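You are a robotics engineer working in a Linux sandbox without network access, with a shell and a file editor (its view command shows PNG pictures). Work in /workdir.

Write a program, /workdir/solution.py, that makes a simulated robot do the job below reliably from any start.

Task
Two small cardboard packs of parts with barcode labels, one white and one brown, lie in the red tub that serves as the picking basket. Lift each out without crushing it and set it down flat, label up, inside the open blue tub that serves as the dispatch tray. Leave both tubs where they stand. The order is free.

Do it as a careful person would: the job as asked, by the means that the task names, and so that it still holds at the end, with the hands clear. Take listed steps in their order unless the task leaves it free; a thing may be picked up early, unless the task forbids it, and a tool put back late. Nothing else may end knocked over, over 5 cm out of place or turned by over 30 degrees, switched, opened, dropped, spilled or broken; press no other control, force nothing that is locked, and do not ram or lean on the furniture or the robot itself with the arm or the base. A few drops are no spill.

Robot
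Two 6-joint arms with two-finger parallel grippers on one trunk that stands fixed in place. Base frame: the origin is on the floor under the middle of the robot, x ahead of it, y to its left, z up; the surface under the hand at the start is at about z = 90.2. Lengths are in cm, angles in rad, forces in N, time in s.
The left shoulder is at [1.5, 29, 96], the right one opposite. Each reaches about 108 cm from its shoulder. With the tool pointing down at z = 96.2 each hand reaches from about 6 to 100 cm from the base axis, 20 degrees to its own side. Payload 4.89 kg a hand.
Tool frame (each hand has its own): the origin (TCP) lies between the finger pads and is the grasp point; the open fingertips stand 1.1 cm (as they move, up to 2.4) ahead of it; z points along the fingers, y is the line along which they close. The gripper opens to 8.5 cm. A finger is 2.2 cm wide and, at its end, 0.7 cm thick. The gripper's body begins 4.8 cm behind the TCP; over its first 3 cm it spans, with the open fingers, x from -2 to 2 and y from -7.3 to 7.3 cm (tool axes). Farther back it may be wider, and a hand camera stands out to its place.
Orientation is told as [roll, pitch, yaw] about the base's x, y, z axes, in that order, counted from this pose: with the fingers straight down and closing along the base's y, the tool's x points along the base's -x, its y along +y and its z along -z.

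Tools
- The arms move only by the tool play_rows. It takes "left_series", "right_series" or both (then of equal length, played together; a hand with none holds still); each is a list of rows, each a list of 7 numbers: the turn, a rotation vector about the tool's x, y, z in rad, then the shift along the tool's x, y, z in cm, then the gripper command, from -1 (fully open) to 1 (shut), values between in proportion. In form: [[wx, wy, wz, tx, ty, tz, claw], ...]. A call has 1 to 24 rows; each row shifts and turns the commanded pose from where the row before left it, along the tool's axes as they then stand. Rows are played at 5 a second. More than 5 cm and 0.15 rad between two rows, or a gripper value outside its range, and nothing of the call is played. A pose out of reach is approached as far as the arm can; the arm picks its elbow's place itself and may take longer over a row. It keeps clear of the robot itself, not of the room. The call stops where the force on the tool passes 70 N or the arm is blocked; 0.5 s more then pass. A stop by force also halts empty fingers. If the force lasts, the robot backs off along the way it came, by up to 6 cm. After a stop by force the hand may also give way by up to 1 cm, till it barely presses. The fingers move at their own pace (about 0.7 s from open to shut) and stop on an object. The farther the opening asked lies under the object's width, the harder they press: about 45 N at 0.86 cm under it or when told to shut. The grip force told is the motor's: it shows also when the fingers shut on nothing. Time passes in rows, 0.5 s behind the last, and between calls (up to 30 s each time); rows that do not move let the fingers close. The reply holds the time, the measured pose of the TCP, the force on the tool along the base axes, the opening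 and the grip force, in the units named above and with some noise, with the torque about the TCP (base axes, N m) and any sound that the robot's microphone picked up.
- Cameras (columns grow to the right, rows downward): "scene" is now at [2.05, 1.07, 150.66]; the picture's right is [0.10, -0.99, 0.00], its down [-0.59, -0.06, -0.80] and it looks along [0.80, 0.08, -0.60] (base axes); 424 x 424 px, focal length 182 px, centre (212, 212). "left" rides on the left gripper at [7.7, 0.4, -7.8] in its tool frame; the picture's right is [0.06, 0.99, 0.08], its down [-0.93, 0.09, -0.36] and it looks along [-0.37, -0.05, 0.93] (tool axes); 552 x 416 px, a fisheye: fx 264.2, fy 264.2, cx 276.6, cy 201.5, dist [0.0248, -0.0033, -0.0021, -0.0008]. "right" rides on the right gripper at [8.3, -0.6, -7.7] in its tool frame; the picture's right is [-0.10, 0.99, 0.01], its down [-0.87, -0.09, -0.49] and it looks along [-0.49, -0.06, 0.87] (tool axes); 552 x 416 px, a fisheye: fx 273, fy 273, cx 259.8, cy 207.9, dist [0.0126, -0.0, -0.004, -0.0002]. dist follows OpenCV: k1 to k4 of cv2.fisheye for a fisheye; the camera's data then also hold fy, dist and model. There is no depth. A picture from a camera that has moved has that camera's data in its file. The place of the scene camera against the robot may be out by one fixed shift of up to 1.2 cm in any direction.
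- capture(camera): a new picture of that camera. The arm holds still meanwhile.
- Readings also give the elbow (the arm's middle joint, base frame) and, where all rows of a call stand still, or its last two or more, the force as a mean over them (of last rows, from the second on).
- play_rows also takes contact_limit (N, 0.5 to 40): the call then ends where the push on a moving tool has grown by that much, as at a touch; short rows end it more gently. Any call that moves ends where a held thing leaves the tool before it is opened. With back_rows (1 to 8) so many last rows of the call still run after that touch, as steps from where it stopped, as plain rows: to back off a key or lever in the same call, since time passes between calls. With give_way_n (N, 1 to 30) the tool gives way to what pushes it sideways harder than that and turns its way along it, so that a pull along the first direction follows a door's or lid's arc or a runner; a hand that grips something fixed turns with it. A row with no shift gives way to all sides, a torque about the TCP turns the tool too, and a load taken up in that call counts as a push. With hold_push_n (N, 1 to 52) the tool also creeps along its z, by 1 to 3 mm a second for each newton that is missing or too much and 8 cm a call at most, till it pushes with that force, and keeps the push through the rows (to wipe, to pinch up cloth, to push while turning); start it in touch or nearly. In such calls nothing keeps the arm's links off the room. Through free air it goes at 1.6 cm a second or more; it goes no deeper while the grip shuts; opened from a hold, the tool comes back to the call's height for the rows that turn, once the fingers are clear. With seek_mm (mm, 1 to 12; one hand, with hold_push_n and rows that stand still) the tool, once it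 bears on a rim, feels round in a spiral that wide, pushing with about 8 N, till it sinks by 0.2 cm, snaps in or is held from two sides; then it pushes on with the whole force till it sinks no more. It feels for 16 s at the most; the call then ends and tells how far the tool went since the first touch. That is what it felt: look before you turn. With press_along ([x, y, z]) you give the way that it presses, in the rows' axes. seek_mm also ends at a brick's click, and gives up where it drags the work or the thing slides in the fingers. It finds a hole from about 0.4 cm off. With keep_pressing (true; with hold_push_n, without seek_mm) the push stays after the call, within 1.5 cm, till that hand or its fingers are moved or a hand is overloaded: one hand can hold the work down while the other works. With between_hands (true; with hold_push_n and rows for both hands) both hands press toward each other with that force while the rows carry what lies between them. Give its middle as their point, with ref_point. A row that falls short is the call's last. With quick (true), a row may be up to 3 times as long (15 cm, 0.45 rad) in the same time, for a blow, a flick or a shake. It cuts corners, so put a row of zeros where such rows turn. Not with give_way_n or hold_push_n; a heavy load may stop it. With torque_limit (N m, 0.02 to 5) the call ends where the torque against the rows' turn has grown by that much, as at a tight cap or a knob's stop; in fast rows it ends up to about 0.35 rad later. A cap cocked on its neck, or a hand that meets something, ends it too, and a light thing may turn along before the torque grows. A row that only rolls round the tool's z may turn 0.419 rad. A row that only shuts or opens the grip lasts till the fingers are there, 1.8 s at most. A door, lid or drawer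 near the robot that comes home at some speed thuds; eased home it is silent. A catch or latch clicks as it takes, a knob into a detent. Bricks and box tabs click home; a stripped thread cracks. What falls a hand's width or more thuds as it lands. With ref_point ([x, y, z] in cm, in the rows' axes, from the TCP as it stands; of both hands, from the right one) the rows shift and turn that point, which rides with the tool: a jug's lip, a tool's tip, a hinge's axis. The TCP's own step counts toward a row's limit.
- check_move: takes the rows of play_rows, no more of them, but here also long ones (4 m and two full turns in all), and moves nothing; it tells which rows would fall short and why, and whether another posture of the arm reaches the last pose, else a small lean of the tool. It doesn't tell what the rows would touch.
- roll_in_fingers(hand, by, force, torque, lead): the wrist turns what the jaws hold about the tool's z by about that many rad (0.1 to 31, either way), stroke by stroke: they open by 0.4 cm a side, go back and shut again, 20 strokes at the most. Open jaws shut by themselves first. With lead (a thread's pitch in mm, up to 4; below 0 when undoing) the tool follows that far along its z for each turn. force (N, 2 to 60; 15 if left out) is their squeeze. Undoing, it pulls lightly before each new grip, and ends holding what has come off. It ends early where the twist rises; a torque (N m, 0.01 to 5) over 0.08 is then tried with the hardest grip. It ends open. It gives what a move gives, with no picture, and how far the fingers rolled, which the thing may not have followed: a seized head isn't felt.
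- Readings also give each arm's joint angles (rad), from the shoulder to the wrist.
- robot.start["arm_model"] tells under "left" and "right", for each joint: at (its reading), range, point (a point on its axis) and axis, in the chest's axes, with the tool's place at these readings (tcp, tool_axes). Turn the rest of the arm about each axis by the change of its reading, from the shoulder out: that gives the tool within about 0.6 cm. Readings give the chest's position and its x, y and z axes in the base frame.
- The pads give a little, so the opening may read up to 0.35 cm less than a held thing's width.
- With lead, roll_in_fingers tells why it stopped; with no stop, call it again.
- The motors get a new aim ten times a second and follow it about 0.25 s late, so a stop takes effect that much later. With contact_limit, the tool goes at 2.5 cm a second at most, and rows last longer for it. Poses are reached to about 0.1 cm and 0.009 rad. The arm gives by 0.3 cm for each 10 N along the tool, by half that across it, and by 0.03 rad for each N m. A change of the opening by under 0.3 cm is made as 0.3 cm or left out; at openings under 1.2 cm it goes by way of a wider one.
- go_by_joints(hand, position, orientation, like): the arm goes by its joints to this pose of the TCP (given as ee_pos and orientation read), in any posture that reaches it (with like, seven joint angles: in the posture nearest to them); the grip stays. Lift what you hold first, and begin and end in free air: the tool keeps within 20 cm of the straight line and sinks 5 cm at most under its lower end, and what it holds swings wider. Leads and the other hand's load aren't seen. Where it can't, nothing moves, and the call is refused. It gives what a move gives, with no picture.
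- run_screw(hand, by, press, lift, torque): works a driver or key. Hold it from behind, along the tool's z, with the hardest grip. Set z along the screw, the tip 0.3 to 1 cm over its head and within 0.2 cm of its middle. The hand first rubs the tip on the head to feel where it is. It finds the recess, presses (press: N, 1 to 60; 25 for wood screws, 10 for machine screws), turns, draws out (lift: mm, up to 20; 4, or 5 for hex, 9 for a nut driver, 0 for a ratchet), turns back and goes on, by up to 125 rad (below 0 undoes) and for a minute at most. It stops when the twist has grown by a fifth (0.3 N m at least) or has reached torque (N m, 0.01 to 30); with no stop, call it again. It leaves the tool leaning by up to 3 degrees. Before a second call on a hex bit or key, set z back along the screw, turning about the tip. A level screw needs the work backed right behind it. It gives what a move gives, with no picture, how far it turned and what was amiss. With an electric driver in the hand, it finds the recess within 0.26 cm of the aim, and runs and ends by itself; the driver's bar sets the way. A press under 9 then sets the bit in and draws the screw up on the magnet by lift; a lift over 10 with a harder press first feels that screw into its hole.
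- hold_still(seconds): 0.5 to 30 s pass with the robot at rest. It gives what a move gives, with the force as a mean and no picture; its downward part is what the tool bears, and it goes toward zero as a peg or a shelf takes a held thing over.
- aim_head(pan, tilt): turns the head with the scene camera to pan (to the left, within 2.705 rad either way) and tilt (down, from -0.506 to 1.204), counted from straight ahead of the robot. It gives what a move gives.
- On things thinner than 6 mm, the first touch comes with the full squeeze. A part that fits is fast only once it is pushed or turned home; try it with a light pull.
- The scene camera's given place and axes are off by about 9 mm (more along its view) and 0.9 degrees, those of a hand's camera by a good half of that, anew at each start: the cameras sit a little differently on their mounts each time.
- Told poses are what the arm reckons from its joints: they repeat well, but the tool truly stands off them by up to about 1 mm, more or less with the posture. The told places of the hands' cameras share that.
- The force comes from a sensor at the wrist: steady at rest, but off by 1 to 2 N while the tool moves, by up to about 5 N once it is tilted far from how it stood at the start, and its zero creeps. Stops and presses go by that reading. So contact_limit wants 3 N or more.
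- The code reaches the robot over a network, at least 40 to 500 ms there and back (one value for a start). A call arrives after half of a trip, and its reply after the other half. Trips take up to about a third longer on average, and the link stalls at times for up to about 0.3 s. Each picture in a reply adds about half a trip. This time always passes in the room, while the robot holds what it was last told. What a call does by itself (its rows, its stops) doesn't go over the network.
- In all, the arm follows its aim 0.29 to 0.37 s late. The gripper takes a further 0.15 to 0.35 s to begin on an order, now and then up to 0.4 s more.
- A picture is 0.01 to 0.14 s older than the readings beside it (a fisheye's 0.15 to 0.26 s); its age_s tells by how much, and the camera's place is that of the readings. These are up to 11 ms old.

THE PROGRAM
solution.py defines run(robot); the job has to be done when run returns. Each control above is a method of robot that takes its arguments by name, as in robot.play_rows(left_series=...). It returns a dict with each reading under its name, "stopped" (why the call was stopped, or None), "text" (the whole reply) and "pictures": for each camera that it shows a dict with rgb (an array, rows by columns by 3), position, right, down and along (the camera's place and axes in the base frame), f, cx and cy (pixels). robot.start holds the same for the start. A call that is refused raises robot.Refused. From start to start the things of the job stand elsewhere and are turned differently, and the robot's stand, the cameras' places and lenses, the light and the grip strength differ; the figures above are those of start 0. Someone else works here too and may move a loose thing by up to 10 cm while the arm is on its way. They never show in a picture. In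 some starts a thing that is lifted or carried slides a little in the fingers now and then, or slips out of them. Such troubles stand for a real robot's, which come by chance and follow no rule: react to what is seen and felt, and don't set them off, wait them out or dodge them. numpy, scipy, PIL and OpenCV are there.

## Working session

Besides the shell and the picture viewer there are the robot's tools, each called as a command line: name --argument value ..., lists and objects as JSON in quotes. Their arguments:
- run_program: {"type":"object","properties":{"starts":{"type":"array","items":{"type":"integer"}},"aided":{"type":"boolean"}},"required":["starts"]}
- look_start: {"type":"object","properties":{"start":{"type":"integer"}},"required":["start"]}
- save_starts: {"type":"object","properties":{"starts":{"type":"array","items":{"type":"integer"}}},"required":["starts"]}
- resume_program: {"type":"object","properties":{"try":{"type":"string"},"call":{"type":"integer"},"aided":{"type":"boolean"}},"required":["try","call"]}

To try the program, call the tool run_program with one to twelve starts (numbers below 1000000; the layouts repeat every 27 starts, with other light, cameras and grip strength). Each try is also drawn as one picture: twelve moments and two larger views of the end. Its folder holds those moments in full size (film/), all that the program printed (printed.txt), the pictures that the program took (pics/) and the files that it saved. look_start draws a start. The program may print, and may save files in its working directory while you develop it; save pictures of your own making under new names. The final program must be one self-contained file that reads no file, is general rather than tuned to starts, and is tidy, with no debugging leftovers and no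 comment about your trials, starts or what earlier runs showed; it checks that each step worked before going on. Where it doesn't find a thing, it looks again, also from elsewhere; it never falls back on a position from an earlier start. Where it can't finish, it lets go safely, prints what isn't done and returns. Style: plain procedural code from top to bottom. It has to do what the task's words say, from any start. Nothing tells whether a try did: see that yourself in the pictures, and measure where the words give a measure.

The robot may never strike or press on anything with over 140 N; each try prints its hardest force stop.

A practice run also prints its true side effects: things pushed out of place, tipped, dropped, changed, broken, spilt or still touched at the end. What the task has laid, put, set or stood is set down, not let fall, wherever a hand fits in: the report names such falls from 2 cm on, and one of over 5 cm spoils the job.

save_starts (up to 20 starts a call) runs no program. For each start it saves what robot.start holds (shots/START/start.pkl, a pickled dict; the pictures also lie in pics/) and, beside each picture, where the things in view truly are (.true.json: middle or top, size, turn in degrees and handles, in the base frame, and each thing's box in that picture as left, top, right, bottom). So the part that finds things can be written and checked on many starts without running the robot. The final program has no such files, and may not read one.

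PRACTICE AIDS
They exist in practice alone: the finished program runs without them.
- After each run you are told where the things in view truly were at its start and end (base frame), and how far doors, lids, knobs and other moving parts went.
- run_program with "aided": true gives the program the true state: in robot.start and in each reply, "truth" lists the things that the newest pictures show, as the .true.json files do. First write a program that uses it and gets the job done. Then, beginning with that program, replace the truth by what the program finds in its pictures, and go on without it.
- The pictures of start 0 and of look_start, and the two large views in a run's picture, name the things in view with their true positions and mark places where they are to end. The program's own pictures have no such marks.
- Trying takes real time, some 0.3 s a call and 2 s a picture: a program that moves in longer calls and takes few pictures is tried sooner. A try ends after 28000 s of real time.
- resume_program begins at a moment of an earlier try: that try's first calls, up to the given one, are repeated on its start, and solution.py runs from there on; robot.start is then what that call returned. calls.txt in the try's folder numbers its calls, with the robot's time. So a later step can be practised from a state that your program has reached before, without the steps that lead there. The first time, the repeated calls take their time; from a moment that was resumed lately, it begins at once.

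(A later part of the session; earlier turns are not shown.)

```bash
cd /workdir && cat dev/build.sh && cat dev/main.py
```

```text
cd /workdir; if [ "$1" = final ]; then cat dev/motion.py dev/vision.py dev/main.py > solution.py; else cat dev/motion.py dev/vision.py dev/main.py dev/trace.py $1 > solution.py; fi; python3 -c "import solution" && wc -l solution.py


def rest(job):
    job["reading"] = job["robot"].hold_still(seconds=0.5)


def look(job, camera):
    """A picture taken at rest, with the camera's place corrected as far as it is known."""
    rest(job)
    picture = dict(job["robot"].capture(camera=camera)["pictures"][camera])
    if camera in HANDS:
        p, R = tool_pose(job, camera)
        picture["position"] = picture["position"] + R @ job["shift"].get(camera, np.zeros(3))
        job["cameras"][camera] = R.T @ (picture["position"] - p)
    return picture


def go(job, hand, goal, step=4.0):
    """Travel through free air; any stop is trouble."""
    stopped = travel(job, hand, goal, step)
    if stopped:
        raise Trouble(f"the {hand} hand was stopped on its way: {stopped}")


def use(job, hand):
    """Give this hand the room over the table: the other one waits at its own side."""
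    if job["busy"] != hand:
        other, side = ("right", -1) if hand == "left" else ("left", 1)
        go(job, other, (np.array([35.0, 56.0 * side, job["table"] + 36]), turn(UP, 0.3 * side) @ TOOL_DOWN))
    job["busy"] = hand


def nearest_hand(job, places):
    return min(HANDS, key=lambda hand: max(np.hypot(*(p[:2] - job["arms"][hand]["base"][:2])) for p in places))


def floor_under(job, point):
    return job["table"] + (TUB_BASE if tub_holding(job, point) else 0.0)


def see_packs(job, picture, names, place, half, known=()):
    """Note where these packs lie, if the picture shows them within half of this place. Returns whether it does."""
    seen = measure_packs(picture, np.array([place[0], place[1], job["table"]]), half, known)
    for pack in (seen[name] for name in names if name in seen):
        sight = pack_top(pack) - picture["position"]
        raised = pack["centre"][2] - floor_under(job, pack["centre"]) - pack["size"][2] / 2
        pack["flat"] = raised < 2.0
        if pack["flat"]:
            pack["centre"] = pack["centre"] - sight * raised / sight[2]
        pack["axes"] = turn(UP, np.arctan2(pack["axes"][1, 0], pack["axes"][0, 0]))
        job["packs"][pack["name"]] = pack
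    return all(name in seen for name in names)


def look_down(job, hand, place, yaw, height):
    """A picture from over this place, or from short of it, with the line of this yaw running across it."""
    use(job, hand)
    away = place[:2] - job["arms"][hand]["base"][:2]
    heading, short = np.arctan2(away[1], away[0]), max(0.0, place[0] - FREE_AHEAD)
    R = turn(UP, heading + (yaw - heading) % np.pi - np.pi / 2) @ TOOL_DOWN
    R = turn([0, -1, 0], short / height) @ R
    go(job, hand, (np.array([place[0] - short, place[1], job["table"] + height]) + R[:, 0], R))
    return look(job, hand)


def look_into(job, hand, name, guess):
    """Measure a tub from above, and the packs in it. Returns whether the tub was found there."""
    for height, skew in ((31.0, 0.0), (36.0, 0.5), (36.0, -0.5)):
        picture = look_down(job, hand, guess, guess[3] + skew, height)
        tub = measure_tub(picture, name, np.array([guess[0], guess[1], job["table"], guess[3]]))
        if tub is not None:
            job["tubs"][name] = tub
            see_packs(job, picture, PACK_SIZE, tub, 19.0)
            return True
    job["tubs"].pop(name, None)
    return False


def find_tubs(job):
    """Find both tubs from high up, then measure each from close by."""
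    for x, left, right, pan in ((42.0, 38.0, -22.0, 0.2), (52.0, 58.0, -2.0, 0.5), (52.0, 15.0, -42.0, -0.3)):
        for hand, y in sorted((("left", left), ("right", right)), key=lambda goal: goal[0] != job["busy"]):
            go(job, hand, (np.array([x, y, job["table"] + 40]), TOOL_DOWN))
        job["busy"] = None
        job["robot"].aim_head(pan=pan, tilt=0.8)
        pictures = [look(job, camera) for camera in ("scene", *HANDS)]
        guesses = {name: search_tub(pictures, name, job["table"]) for name in TUBS if name not in job["tubs"]}
        hand = nearest_hand(job, [*job["tubs"].values(), *(places[0] for places in guesses.values())])
        for name, places in guesses.items():
            for guess in places:
                if look_into(job, hand, name, guess):
                    break
        if len(job["tubs"]) == 2:
            job.setdefault("red_home", job["tubs"]["red"][:2])
            return
    raise Trouble("the tubs were not both found")


def look_round(job):
    """Measure the tubs and packs afresh; a pack that does not show is sought from other sides and between the tubs."""
    job["packs"].clear()
    for name in TUBS:
        if not look_into(job, job["busy"], name, job["tubs"][name]):
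            raise Trouble(f"the {name} tub is not where it was")
    blue, red = (job["tubs"][name] for name in TUBS)
    for share, skew in ((0.0, 0.9), (1.0, 0.9), (0.4, 0.0), (0.7, 0.0), (0.0, -0.9), (1.0, -0.9)):
        missing = [name for name in PACK_SIZE if name not in job["packs"]]
        if missing:
            place = red + share * (blue - red)
            see_packs(job, look_down(job, job["busy"], place, place[3] + skew, 27.0), missing, place, 26.0)


def calibrate(job, hand, pack):
    """Find the true place of the hand's camera, and the table's height, from three views round a pack."""
    arm, rows, values = job["arms"][hand], [], []
    top = pack_top(pack)
    ahead, down = arm_posture(arm, top, -UP)[0], axes_in_reach(arm, top + 17 * UP, -UP, 0.0)[:, 2]
    use(job, hand)
    for twist, lean in ((-1.5, 0.0), (1.5, 0.0), (2.9, 0.45)):
        z = turn(np.cross(ahead, UP), lean) @ down
        p = top - max(17.5, -15.5 / z[2]) * z
        go(job, hand, (p, axes_in_reach(arm, p, z, twist)))
        picture = look(job, hand)
        seen = measure_packs(picture, top - UP * LABEL_HEIGHT, 9.0, [pack]).get(pack["name"])
        if seen is None:
            raise Trouble(f"the {pack['name']} pack was not seen from all sides")
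        sight = unit(seen["centre"] - picture["position"])
        weight = (np.eye(3) - 0.8 * np.outer(sight, sight)) / 0.08
        rows.append(weight @ np.hstack([np.eye(3), -tool_pose(job, hand)[1]]))
        values.append(weight @ seen["centre"])
    rows, values = np.vstack([*rows, np.eye(6)[3:] / 0.7]), np.concatenate([*values, np.zeros(3)])
    solution = np.linalg.lstsq(rows, values, rcond=None)[0]
    if np.linalg.norm(rows @ solution - values) > 6.5:
        raise Trouble(f"the views of the {pack['name']} pack do not agree")
    if not job["shift"]:
        job["table"] += solution[2] - pack["size"][2] / 2 - floor_under(job, solution[:3])
    job["shift"][hand] = solution[3:]


def pending(job):
    """The names of the packs that have not been set down flat in the blue tub."""
    done = [name for name, pack in job["packs"].items()
            if name in job["placed"] and pack["flat"] and tub_holding(job, pack["centre"]) == "blue"]
    return [name for name in PACK_SIZE if name not in done]


def others_of(job, name):
    return [pack for pack in job["packs"].values() if pack["name"] != name]


def plan_move(job, names):
    """The next move: of the pack and the end of the blue tub that leave the cheapest whole job."""
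    moves = {}
    for name in names:
        pack, others = job["packs"][name], others_of(job, name)
        grasps = grasp_options(job, pack, others)
        for end in (1, -1):
            moves[name, end] = best_move(job, pack, grasps, list(tray_spots(job, pack["size"], end)), others)

    def whole_cost(key):
        later = [moves[name, -key[1]] for name in names if name != key[0]]
        return 1.1 * moves[key]["cost"] + sum(min(other["cost"], 15) if other else 15 for other in later)

    key = min((key for key in moves if moves[key]), key=whole_cost, default=None)
    return key and moves[key]


def choose(job):
    """What to do next and its plan: a pack with too little room for the fingers is first drawn off the wall."""
    lying = [job["packs"][name] for name in pending(job) if name in job["packs"]]
    if not lying:
        raise Trouble("no pack that is still to be moved is in sight")
    plan = plan_move(job, [pack["name"] for pack in lying])
    tub_stays = np.linalg.norm(job["tubs"]["red"][:2] - job["red_home"]) < 2.5
    for pack in lying:
        tight = not plan or all(grasp["cost"] > 6 for grasp in grasp_options(job, pack, []))
        if tight and tub_stays and job["nudges"][pack["name"]] < 4:
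            push = plan_nudge(job, pack, others_of(job, pack["name"]))
            if push:
                return nudge, push
    if not plan:
        raise Trouble("the fingers do not fit round a pack")
    return transfer, plan


def still_there(job, hand, name, margin):
    """Look whether the pack lies as planned; one that does not is watched till it rests."""
    before = job["packs"][name]
    for attempt in range(6):
        if not see_packs(job, look(job, hand), [name], before["centre"], 15.0, [before]):
            raise Trouble(f"the {name} pack is not where it was")
        pack = job["packs"][name]
        along, aside, _ = np.abs((pack["centre"] - before["centre"]) @ before["axes"])
        if along < 2 * margin and aside < margin and abs(pack["axes"][:, 0] @ before["axes"][:, 1]) < 0.06:
            return attempt == 0
        before = pack
    raise Trouble(f"the {name} pack does not come to rest")


def rise(job, hand, step=2.0):
    """Straight up to the carrying height, gently at first. Returns why the arm stopped early, or None."""
    p, R = tool_pose(job, hand)
    way = max(0.0, job["table"] + CARRY - p[2])
    return move(job, hand, (p + min(way, 1.5) * UP, R), 0.5) or move(job, hand, (p + way * UP, R), step)


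def hover(job, hand, name, pose):
    """Bring the open fingers to just over the pack. Returns the pose set right by sight, or None if the pack moved."""
    p, R = pose
    use(job, hand)
    for above, margin in ((job["table"] + CARRY - p[2], 0.7), (5.5, 0.45)):
        before = job["packs"][name]["centre"]
        go(job, hand, (p + above * UP, R), 3.0)
        if not still_there(job, hand, name, margin):
            return None
        p = p + job["packs"][name]["centre"] - before
    move(job, hand, (p + 5.3 * UP, R), 0.3)
    return p, R


def nudge(job, plan):
    """Draw a pack away from the wall with one finger."""
    hand = plan["hand"]
    pose = hover(job, hand, plan["name"], plan["pose"])
    if pose is None:
        return
    job["nudges"][plan["name"]] += 1
    for _ in range(2):
        if tool_pose(job, hand)[0][2] > pose[0][2] + plan["depth"] + 0.4:
            move(job, hand, pose, 0.25, contact_limit=4)
    end = tool_pose(job, hand)[0] + plan["end"][0] - plan["pose"][0], plan["end"][1]
    move(job, hand, end, 0.2, contact_limit=8, torque_limit=0.9)
    rise(job, hand)
    job["stale"] = True


def reach_down(job, hand, pose):
    if move(job, hand, pose, 0.5, contact_limit=4):
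        raise Trouble(f"the {hand} hand met something on its way down")


def grip(job, hand, name):
    """Shut in small steps till the pads just bear on the card; a little more firmly on a pack that has slipped."""
    width, wanted = PACK_SIZE[name][1], GRIP_FORCE + 0.5 * min(job["slips"][name], 2)
    for room in (0.97, 0.62):
        if set_opening(job, hand, width + room) > 3.0:
            raise Trouble(f"the {name} pack lies askew between the fingers")
    for squeeze in SQUEEZES:
        set_opening(job, hand, width - squeeze + FINGER_STEP)
        if set_opening(job, hand, width - squeeze) >= wanted:
            return


def sag(job, hand, name, held):
    """How far the held pack has slid down in the fingers, as the hand's camera shows it."""
    picture = look(job, hand)
    p, R = tool_pose(job, hand)
    meant = dict(job["packs"][name], centre=p + R @ held[0], axes=R @ held[1])
    fits = [fit_pack(picture, dict(meant, centre=meant["centre"] - slid * UP), 0.05) for slid in range(4)]
    pack, support = max(fits, key=lambda fit: fit[1])
    if support > 0.8 or support + label_match(picture, pack) > LEAST_SCORE:
        return meant["centre"][2] - pack["centre"][2]
    if see_packs(job, picture, [name], p, 20.0):
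        job["taken_at"] = None
    elif job["reading"][hand + "_gripper_force"] > 0.7:
        return MOST_SAG
    job["slips"][name] += 1
    raise Trouble(f"the {name} pack has slipped out of the fingers")


def lower(job, hand, pose):
    """Lower the held pack to this pose of the tool, or till it bears on something. Returns the way that is left."""
    p, R = pose
    move(job, hand, (p + 4.0 * UP, R), 0.5, contact_limit=4)
    for _ in range(2):
        if tool_pose(job, hand)[0][2] > p[2] + 0.5:
            move(job, hand, (p - 0.4 * UP, R), 0.25, contact_limit=3)
    return tool_pose(job, hand)[0][2] - p[2]


def transfer(job, plan):
    """Take a pack, carry it to its spot and set it down."""
    name, hand = plan["name"], plan["hand"]
    pose = hover(job, hand, name, plan["pose"])
    if pose is None:
        return
    reach_down(job, hand, (pose[0] + 2.0 * UP, pose[1]))
    if not still_there(job, hand, name, 0.45):
        return
    reach_down(job, hand, pose)
    job["placed"].discard(name)
    grip(job, hand, name)
    p, R = job["taken_at"] = tool_pose(job, hand)
    held = R.T @ (job["packs"][name]["centre"] - p) * [1, 0, 1], plan["held"][1]
    stopped = rise(job, hand)
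    sag(job, hand, name, held)
    if stopped:
        raise Trouble(f"the {name} pack was not lifted: {stopped}")
    q, S = tool_pose_for(held, *plan["spot"])
    go(job, hand, (np.array([q[0], q[1], job["table"] + CARRY]), S), 3.0)
    if lower(job, hand, (q, S)) - sag(job, hand, name, held) > 1.2:
        raise Trouble(f"the {name} pack did not reach the floor")
    set_opening(job, hand, OPEN)
    job["taken_at"] = None
    job["placed"].add(name)
    rise(job, hand)
    if not see_packs(job, look(job, hand), [name], plan["spot"][0], 10.0):
        raise Trouble(f"the {name} pack does not show where it was set down")


def next_step(job):
    """Do what comes next. Returns True once both packs are seen to lie as asked."""
    if len(job["tubs"]) < 2:
        find_tubs(job)
    if job["stale"] or len(job["packs"]) < 2:
        look_round(job)
        job["stale"] = False
    if not pending(job):
        job["packs"].clear()
        look_into(job, job["busy"], "blue", job["tubs"]["blue"])
        return not pending(job)
    action, plan = choose(job)
    if plan["hand"] in job["shift"]:
        job["failed"].append(plan["pose"])
        action(job, plan)
        job["failed"].pop()
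    else:
        sharpest = "brown" if "brown" in pending(job) and "brown" in job["packs"] else plan["name"]
        calibrate(job, plan["hand"], job["packs"][sharpest])
        job["stale"] = True
    return False


def let_go(job):
    """Free the working hand; a pack that it may still hold is first put back where it was taken."""
    hand, pose = job["busy"], job["taken_at"]
    if hand is None:
        return
    rest(job)
    if pose:
        travel(job, hand, (np.array([pose[0][0], pose[0][1], job["table"] + CARRY]), pose[1]), 3.0)
        lower(job, hand, pose)
    job["taken_at"] = None
    set_opening(job, hand, OPEN)
    rise(job, hand)


def run(robot):
    start = robot.start
    job = {"robot": robot, "reading": start, "table": TABLE, "tubs": {}, "packs": {}, "placed": set(), "stale": False,
           "arms": {}, "cameras": {}, "shift": {}, "opening": dict.fromkeys(HANDS, OPEN), "busy": None,
           "taken_at": None, "failed": [],
           "slips": dict.fromkeys(PACK_SIZE, 0), "nudges": dict.fromkeys(PACK_SIZE, 0)}
    for hand in HANDS:
        job["arms"][hand] = arm_dimensions(start["arm_model"][hand], np.array(start["chest position"]))
    troubles = 0
    for _ in range(30):
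        try:
            if next_step(job):
                break
        except (Trouble, robot.Refused) as trouble:
            print("Trouble:", trouble)
            let_go(job)
            job["stale"] = True
            troubles += 1
            if troubles == 6:
                break
    for name in pending(job):
        print(f"Not done: the {name} pack has not been set down label up in the blue tub.")
```

```bash
cd /workdir && cat dev/motion.py
```

```text
import itertools

import cv2
import numpy as np
from scipy.spatial.distance import cdist
from scipy.spatial.transform import Rotation

# Lengths are in cm, angles in rad, forces in N.
HANDS = ("left", "right")
TUBS = ("blue", "red")
UP = np.array([0.0, 0.0, 1.0])
TOOL_DOWN = np.diag([-1.0, 1.0, -1.0])
OPEN = 8.5
REACH = 80.0
TWIST = 2.97
PACK_SIZE = {"white": np.array([9.0, 6.5, 4.5]), "brown": np.array([8.0, 6.0, 5.0])}
TUB_FLOOR = np.array([13.1, 8.7])
TUB_MOUTH = np.array([15.35, 10.3])
TUB_RIM = np.array([16.2, 11.2])
TUB_HEIGHT = 14.1
RIM_EDGE = 13.6
TUB_BASE = 0.3
LABEL_HALF = 0.402
LABEL_HEIGHT = 5.0
LABEL_PER_CM = 5
BLOOM = 0.85
LEAST_SCORE = 1.12
TABLE = 90.2
CARRY = 22.0
FREE_AHEAD = 62.0
GRASP_HEIGHT = 3.0
MOST_SAG = 3.0
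GRIP_FORCE = 2.0
SQUEEZES = np.linspace(0.08, 0.15, 8)
FINGER_STEP = 0.35
LEANS = (0.0, 0.17, -0.17, 0.35, -0.35, 0.5, -0.5)
# Ways to get a finger in between a pack and a wall: the hand's roll, the fingertip's distance from the pack,
# its depth under the pack's top, and how much nearer than usual it may come to the wall.
STANCES = ((0.1, 0.6, 1.7, 0.0), (0.2, 0.75, 1.7, 0.0), (0.28, 0.75, 1.7, 0.0), (0.28, 0.55, 1.4, 0.0),
           (0.34, 0.45, 1.2, 0.1), (0.34, 0.3, 0.9, 0.15), (0.34, 0.17, 0.7, 0.3), (0.34, 0.12, 0.7, 0.9))


class Trouble(Exception):
    """A step did not go as planned."""


def unit(v):
    return v / np.linalg.norm(v)


def turn(axis, angle):
    return Rotation.from_rotvec(np.asarray(axis, float) * angle).as_matrix()


def box_corners(size):
    return np.array(list(itertools.product((-0.5, 0.5), repeat=3))) * size


def arm_dimensions(model, chest):
    """Base point and wrist offsets of one arm."""
    point, axis = np.array(model["point"]), np.array(model["axis"])
    wrist = (point[6] - point[5]) @ axis[5]
    return {"base": point[0] + chest, "offset": (point[6] - point[0]) @ axis[1], "wrist": abs(wrist),
            "tool": np.linalg.norm(model["tcp"] - point[5] - wrist * axis[5])}


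def arm_posture(arm, p, z):
    """Heading, fifth axis, wrist points and stretch of the arm, for a TCP p with the fingers along z."""
    centre = p - arm["tool"] * z
    d = centre - arm["base"]
    heading = np.arctan2(d[1], d[0]) - np.arcsin(np.clip(arm["offset"] / np.hypot(d[0], d[1]), -1, 1))
    ahead = np.array([np.cos(heading), np.sin(heading), 0.0])
    across = np.array([-ahead[1], ahead[0], 0.0])
    fifth = unit(np.cross(z, across))
    inner = centre - arm["wrist"] * fifth
    outer = inner - arm["offset"] * across
    return ahead, fifth, np.array([centre, inner, outer]), np.linalg.norm(outer - arm["base"])


def twist_of(arm, p, R):
    """Angle of the last joint, anticlockwise seen from above."""
    fifth = arm_posture(arm, p, R[:, 2])[1]
    return np.arctan2(np.cross(fifth, R[:, 0]) @ R[:, 2], -fifth @ R[:, 0])


def axes_in_reach(arm, p, z, twist):
    """Tool axes for this twist, with the fingers leaned outward from z as far as the reach demands."""
    for _ in range(40):
        ahead, fifth, _, stretch = arm_posture(arm, p, z)
        if stretch <= REACH:
            break
        z = turn(np.cross(ahead, UP), 0.02) @ z
    x = -turn(z, -twist) @ fifth
    return np.column_stack([x, np.cross(z, x), z])


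def line(arm, start, goal, step):
    """Poses along a straight line; the last joint turns the way its range allows."""
    (p0, R0), (p1, R1) = start, goal
    t0, t1 = twist_of(arm, p0, R0), np.clip(twist_of(arm, p1, R1), -TWIST, TWIST)
    lean = np.linalg.norm(R1[:, 2] - R0[:, 2])
    count = int(np.ceil(max(np.linalg.norm(p1 - p0) / step, abs(t1 - t0) / 0.12, lean / 0.07, 1)))
    poses = []
    for s in np.arange(1, count + 1) / count:
        p = p0 + s * (p1 - p0)
        poses.append((p, axes_in_reach(arm, p, unit((1 - s) * R0[:, 2] + s * R1[:, 2]), t0 + s * (t1 - t0))))
    return poses


def tool_pose(job, hand):
    reading = job["reading"]
    R = Rotation.from_euler("xyz", reading[hand + "_orientation"]).as_matrix() @ TOOL_DOWN
    return np.array(reading[hand + "_ee_pos"], float), R


def claw(opening):
    return float(np.clip(1 - 2 * opening / OPEN, -1, 1))


def play(job, hand, poses, **limits):
    """Play the poses as rows. Returns why the arm stopped early, or None."""
    p, R = tool_pose(job, hand)
    rows = []
    for p1, R1 in poses:
        spin = Rotation.from_matrix(R.T @ R1).as_rotvec()
        parts = int(max(np.linalg.norm(spin) / 0.145, np.linalg.norm(p1 - p) / 4.8)) + 1
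        for k in range(parts):
            shift = (R @ turn(spin, k / parts)).T @ (p1 - p) / parts
            rows.append([*(spin / parts).tolist(), *shift.tolist(), claw(job["opening"][hand])])
        p, R = p1, R1
    for first in range(0, len(rows), 24):
        job["reading"] = job["robot"].play_rows(**{hand + "_series": rows[first:first + 24]}, **limits)
        if job["reading"]["stopped"]:
            return job["reading"]["stopped"]
    return None


def move(job, hand, goal, step=3.5, **limits):
    return play(job, hand, line(job["arms"][hand], tool_pose(job, hand), goal, step), **limits)


def set_opening(job, hand, opening):
    """Order this opening, wait till the fingers rest, and return the grip force."""
    job["opening"][hand] = opening
    rows = [[0, 0, 0, 0, 0, 0, claw(opening)]] * 4
    for _ in range(4):
        before = job["reading"]
        job["reading"] = job["robot"].play_rows(**{hand + "_series": rows})
        width, force = (job["reading"][hand + key] for key in ("_gripper_width", "_gripper_force"))
        if abs(width - opening) < 0.15 or abs(width - before[hand + "_gripper_width"]) < 0.03 and force > 1:
            break
    return force


def travel(job, hand, goal, step=4.0):
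    """Rise to the carrying height, cross over, and come down on the goal."""
    arm = job["arms"][hand]
    p, R = tool_pose(job, hand)
    level = job["table"] + CARRY
    stops = [(p, R)]
    if p[2] < level - 1:
        stops.append((np.array([p[0], p[1], level]), R))
    if goal[0][2] < level - 1:
        stops.append((np.array([goal[0][0], goal[0][1], level]), goal[1]))
    stops.append(goal)
    poses = [stops[0]]
    for stop in stops[1:]:
        poses += line(arm, poses[-1], stop, step)
    return play(job, hand, poses[1:])


def fingertip(opening):
    """How far the fingertips stand ahead of the TCP."""
    return 1.1 + 1.3 * np.sqrt(max(0.0, 1 - (opening / OPEN) ** 2))


def hand_points(opening, camera):
    """Points on the outside of the gripper and its camera, in the tool frame."""
    tip, gap, shut = fingertip(opening), opening / 2, 1 - opening / OPEN
    profile = [(1.1, gap, tip), (1.1, gap + 0.75, tip), (1.1, gap + 0.9, tip - 2.2), (1.4, gap + 1.4, tip - 3.6),
               (1.4, gap + 3.1, tip - 4.7), (1.4, gap + 3.1, tip - 5.8), (1.4, 6.9 - 0.6 * shut, -8.5 + 2.3 * shut),
               (2.0, 4.5, -9.0), (2.0, 2.0, -4.8)]
    points = [(sx * x, sy * y, z) for x, y, z in profile for sx in (-1, 1) for sy in (-1, 1)]
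    points += [(4.2 * np.cos(a), 4.2 * np.sin(a), z) for a in np.arange(8) * np.pi / 4 for z in (-8, -11, -14, -17)]
    plug = np.array([-4.4, 0.0, -11.4]) + box_corners(np.array([2.0, 4.0, 4.2]))
    return np.vstack([points, plug, camera + [0.4, 0.0, -1.3] + box_corners(np.array([3.8, 4.2, 3.8]))])


def in_tub_frame(tub, points):
    return (points - tub[:3]) @ turn(UP, tub[3])


def wall_depth(local):
    """How far points given in a tub's frame lie inside its sloping walls."""
    share = np.clip(local[..., 2:] / TUB_HEIGHT, 0, 1)
    return np.min(TUB_FLOOR + share * (TUB_MOUTH - TUB_FLOOR) - np.abs(local[..., :2]), axis=-1)


def tub_holding(job, point):
    return next((name for name, tub in job["tubs"].items() if wall_depth(in_tub_frame(tub, point)) > 0), None)


def pack_top(pack):
    return pack["centre"] + pack["axes"][:, 2] * pack["size"][2] / 2


def box_distance(pack, points):
    q = np.abs((points - pack["centre"]) @ pack["axes"]) - pack["size"] / 2
    return np.linalg.norm(np.maximum(q, 0), axis=-1) + np.minimum(q.max(axis=-1), 0)


def clearance(job, hand, pose, points, others):
    """Least distance of the tool's points and the wrist from the tubs and the other packs."""
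    p, R = pose
    world = p + points @ R.T
    least = arm_posture(job["arms"][hand], p, R[:, 2])[2][:, 2].min() - job["table"] - TUB_HEIGHT - 4.5
    for tub in job["tubs"].values():
        local = in_tub_frame(tub, world)
        depth = wall_depth(local)
        beside = depth if wall_depth(in_tub_frame(tub, p)) > 0 else -depth - 2.0
        least = min(least, np.maximum(beside, local[:, 2] - TUB_HEIGHT).min())
    for pack in others:
        least = min(least, box_distance(pack, world).min())
    return least


def stop_cost(job, hand, pose, points, others):
    """Cost of going straight down to this pose and up again; infinite where it cannot be done."""
    arm = job["arms"][hand]
    p, R = pose
    twist = twist_of(arm, p, R)
    if abs(twist) > TWIST or arm_posture(arm, p, R[:, 2])[3] > REACH:
        return np.inf
    least = clearance(job, hand, pose, points, others)
    for rise in (3, 6, 9, 12, 15, CARRY - 3):
        if least < 0.3:
            return np.inf
        q = p + rise * UP
        S = axes_in_reach(arm, q, R[:, 2], twist)
        least = min(least, clearance(job, hand, (q, S), points, others))
    extra_lean = np.linalg.norm(S[:, 2] - R[:, 2])
    if least < 0.3 or extra_lean > 0.5:
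        return np.inf
    failures = sum(np.linalg.norm(q[:2] - p[:2]) < 2 and np.linalg.norm(S - R) < 0.15 for q, S in job["failed"])
    return 6 * max(0.0, 1.5 - least) ** 2 + 3 * extra_lean + 2 * max(0.0, abs(twist) - 2.8) + failures


def hand_cost(job, hand):
    return 0.0 if hand == job["busy"] else 1.5


def fingers_down(y, lean):
    """Tool axes for fingers that close along the level line y and lean about it."""
    return np.column_stack([np.cross(y, -UP), y, -UP]) @ turn([0, 1, 0], lean)


def grasp_options(job, pack, others):
    """Ways to take the pack by its long sides, cheapest first, each with the pack's pose in the fingers."""
    options, height = [], pack["size"][2]
    middle = pack["centre"] + UP * (GRASP_HEIGHT - height / 2)
    for hand, sign, lean in itertools.product(HANDS, (1, -1), LEANS):
        y = sign * pack["axes"][:, 1]
        R = fingers_down(y, lean)
        points = hand_points(OPEN, job["cameras"][hand])
        cost, p = stop_cost(job, hand, (middle, R), points, others), middle
        for aside in (middle + 0.4 * y, middle - 0.4 * y) if cost > 1.5 else ():
            other_cost = stop_cost(job, hand, (aside, R), points, others) + 1.5
            if other_cost < cost:
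                cost, p = other_cost, aside
        if np.isfinite(cost):
            options.append({"cost": cost + 4 * abs(lean) + hand_cost(job, hand), "hand": hand, "pose": (p, R),
                            "held": (R.T @ (pack["centre"] - middle), R.T @ pack["axes"])})
    return sorted(options, key=lambda option: option["cost"])


def tool_pose_for(held, centre, axes):
    """Where the tool must be so that the held pack lies at this centre with these axes."""
    R = axes @ held[1].T
    return centre - R @ held[0], R


def place_cost(job, grasp, size, spot, others):
    hand, held = grasp["hand"], grasp["held"]
    points = np.vstack([hand_points(OPEN, job["cameras"][hand]), held[0] + box_corners(size) @ held[1].T])
    return stop_cost(job, hand, tool_pose_for(held, *spot), points, others)


def tray_spots(job, size, end):
    """Flat, label-up poses in one half of the blue tub, each with a cost for lying off the best place."""
    tub = job["tubs"]["blue"]
    for along, aside, skew, flip in itertools.product((6.0, 7.0), (0.0,), (0.0, 0.2, -0.2), (0.0, np.pi)):
        centre = tub[:3] + turn(UP, tub[3]) @ [end * along, aside, TUB_BASE + size[2] / 2]
        yield (centre, turn(UP, tub[3] + skew + flip)), abs(along - 6.0) + 6 * abs(skew)


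def best_move(job, pack, grasps, spots, others):
    """The cheapest pair of a grasp and a spot, or None."""
    best = None
    for grasp in grasps:
        for spot, extra in spots:
            if best and grasp["cost"] + extra >= best["cost"]:
                continue
            cost = grasp["cost"] + extra + place_cost(job, grasp, pack["size"], spot, others)
            if np.isfinite(cost) and (best is None or cost < best["cost"]):
                best = dict(grasp, cost=cost, name=pack["name"], spot=spot)
    return best


def pack_room(job, pack, others):
    """Least distance of a lying pack from the tubs' walls and the other packs."""
    grid = np.array(list(itertools.product((-0.5, 0.0, 0.5), repeat=3)))
    points = pack["centre"] + (grid * pack["size"]) @ pack["axes"].T
    gaps = [box_distance(other, points).min() for other in others]
    for tub in job["tubs"].values():
        depth = wall_depth(in_tub_frame(tub, points))
        gaps.append(depth.min() if wall_depth(in_tub_frame(tub, pack["centre"])) > 0 else -depth.max() - 0.5)
    return min(gaps)


def scoop_pose(tip, way, roll, sign, lean):
    """The open hand with the tip of its hind finger at this point, rolled toward the way it is to go."""
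    R = turn(np.cross(UP, way), roll) @ fingers_down(sign * way, lean)
    return tip - R @ [0.0, -sign * OPEN / 2, fingertip(OPEN)], R


def best_scoop(job, pack, others, push):
    """The cheapest way to straddle the pack so that one finger draws it along by this vector, or None.

    The narrower the gap, the more the hand is rolled off the wall at first. On its way it rolls back,
    so that its knuckle stays by the wall and keeps the tub from coming along."""
    way, best = unit(push), None
    edge = pack_top(pack) - way * pack["size"][1] / 2
    for (rank, stance), hand, sign, lean in itertools.product(enumerate(STANCES), HANDS, (1, -1), LEANS):
        roll, gap, depth, brush = stance
        cost = 1.5 * rank + 4 * abs(lean) + hand_cost(job, hand)
        if best and cost >= best["cost"]:
            continue
        points = hand_points(OPEN, job["cameras"][hand])
        p, R = scoop_pose(edge, way, roll, sign, lean)
        depth = min(depth, (p + points @ R.T)[:, 2].min() - (edge[2] - pack["size"][2]) - 0.3)
        p = p - depth * UP - gap * way
        cost += 0.2 * stop_cost(job, hand, (p + brush * way, R), points, others)
        if np.isfinite(cost) and (best is None or cost < best["cost"]):
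            ends = (scoop_pose(edge - depth * UP + push, way, back, sign, lean) for back in np.arange(-0.35, 0.36, 0.025))
            end = next((end for end in ends if np.isfinite(stop_cost(job, hand, end, points, others))), None)
            if end:
                best = {"cost": cost, "hand": hand, "pose": (p, R), "end": end, "depth": depth}
    return best


def plan_nudge(job, pack, others):
    """A short sideways push to a place where the fingers fit round the pack, or None."""
    room, plans = min(pack_room(job, pack, others), 0.3) - 0.1, []
    for length in (2.0, -2.0, 3.5, -3.5):
        push = length * pack["axes"][:, 1]
        stages = [dict(pack, centre=pack["centre"] + share * push) for share in (0.5, 1.0)]
        if all(pack_room(job, stage, others) > room for stage in stages):
            grasps = grasp_options(job, stages[-1], others)
            plan = best_scoop(job, pack, others, push) if grasps else None
            if plan:
                plans.append(dict(plan, name=pack["name"], cost=plan["cost"] + grasps[0]["cost"] + 0.1 * abs(length)))
    return min(plans, key=lambda plan: plan["cost"], default=None)
```

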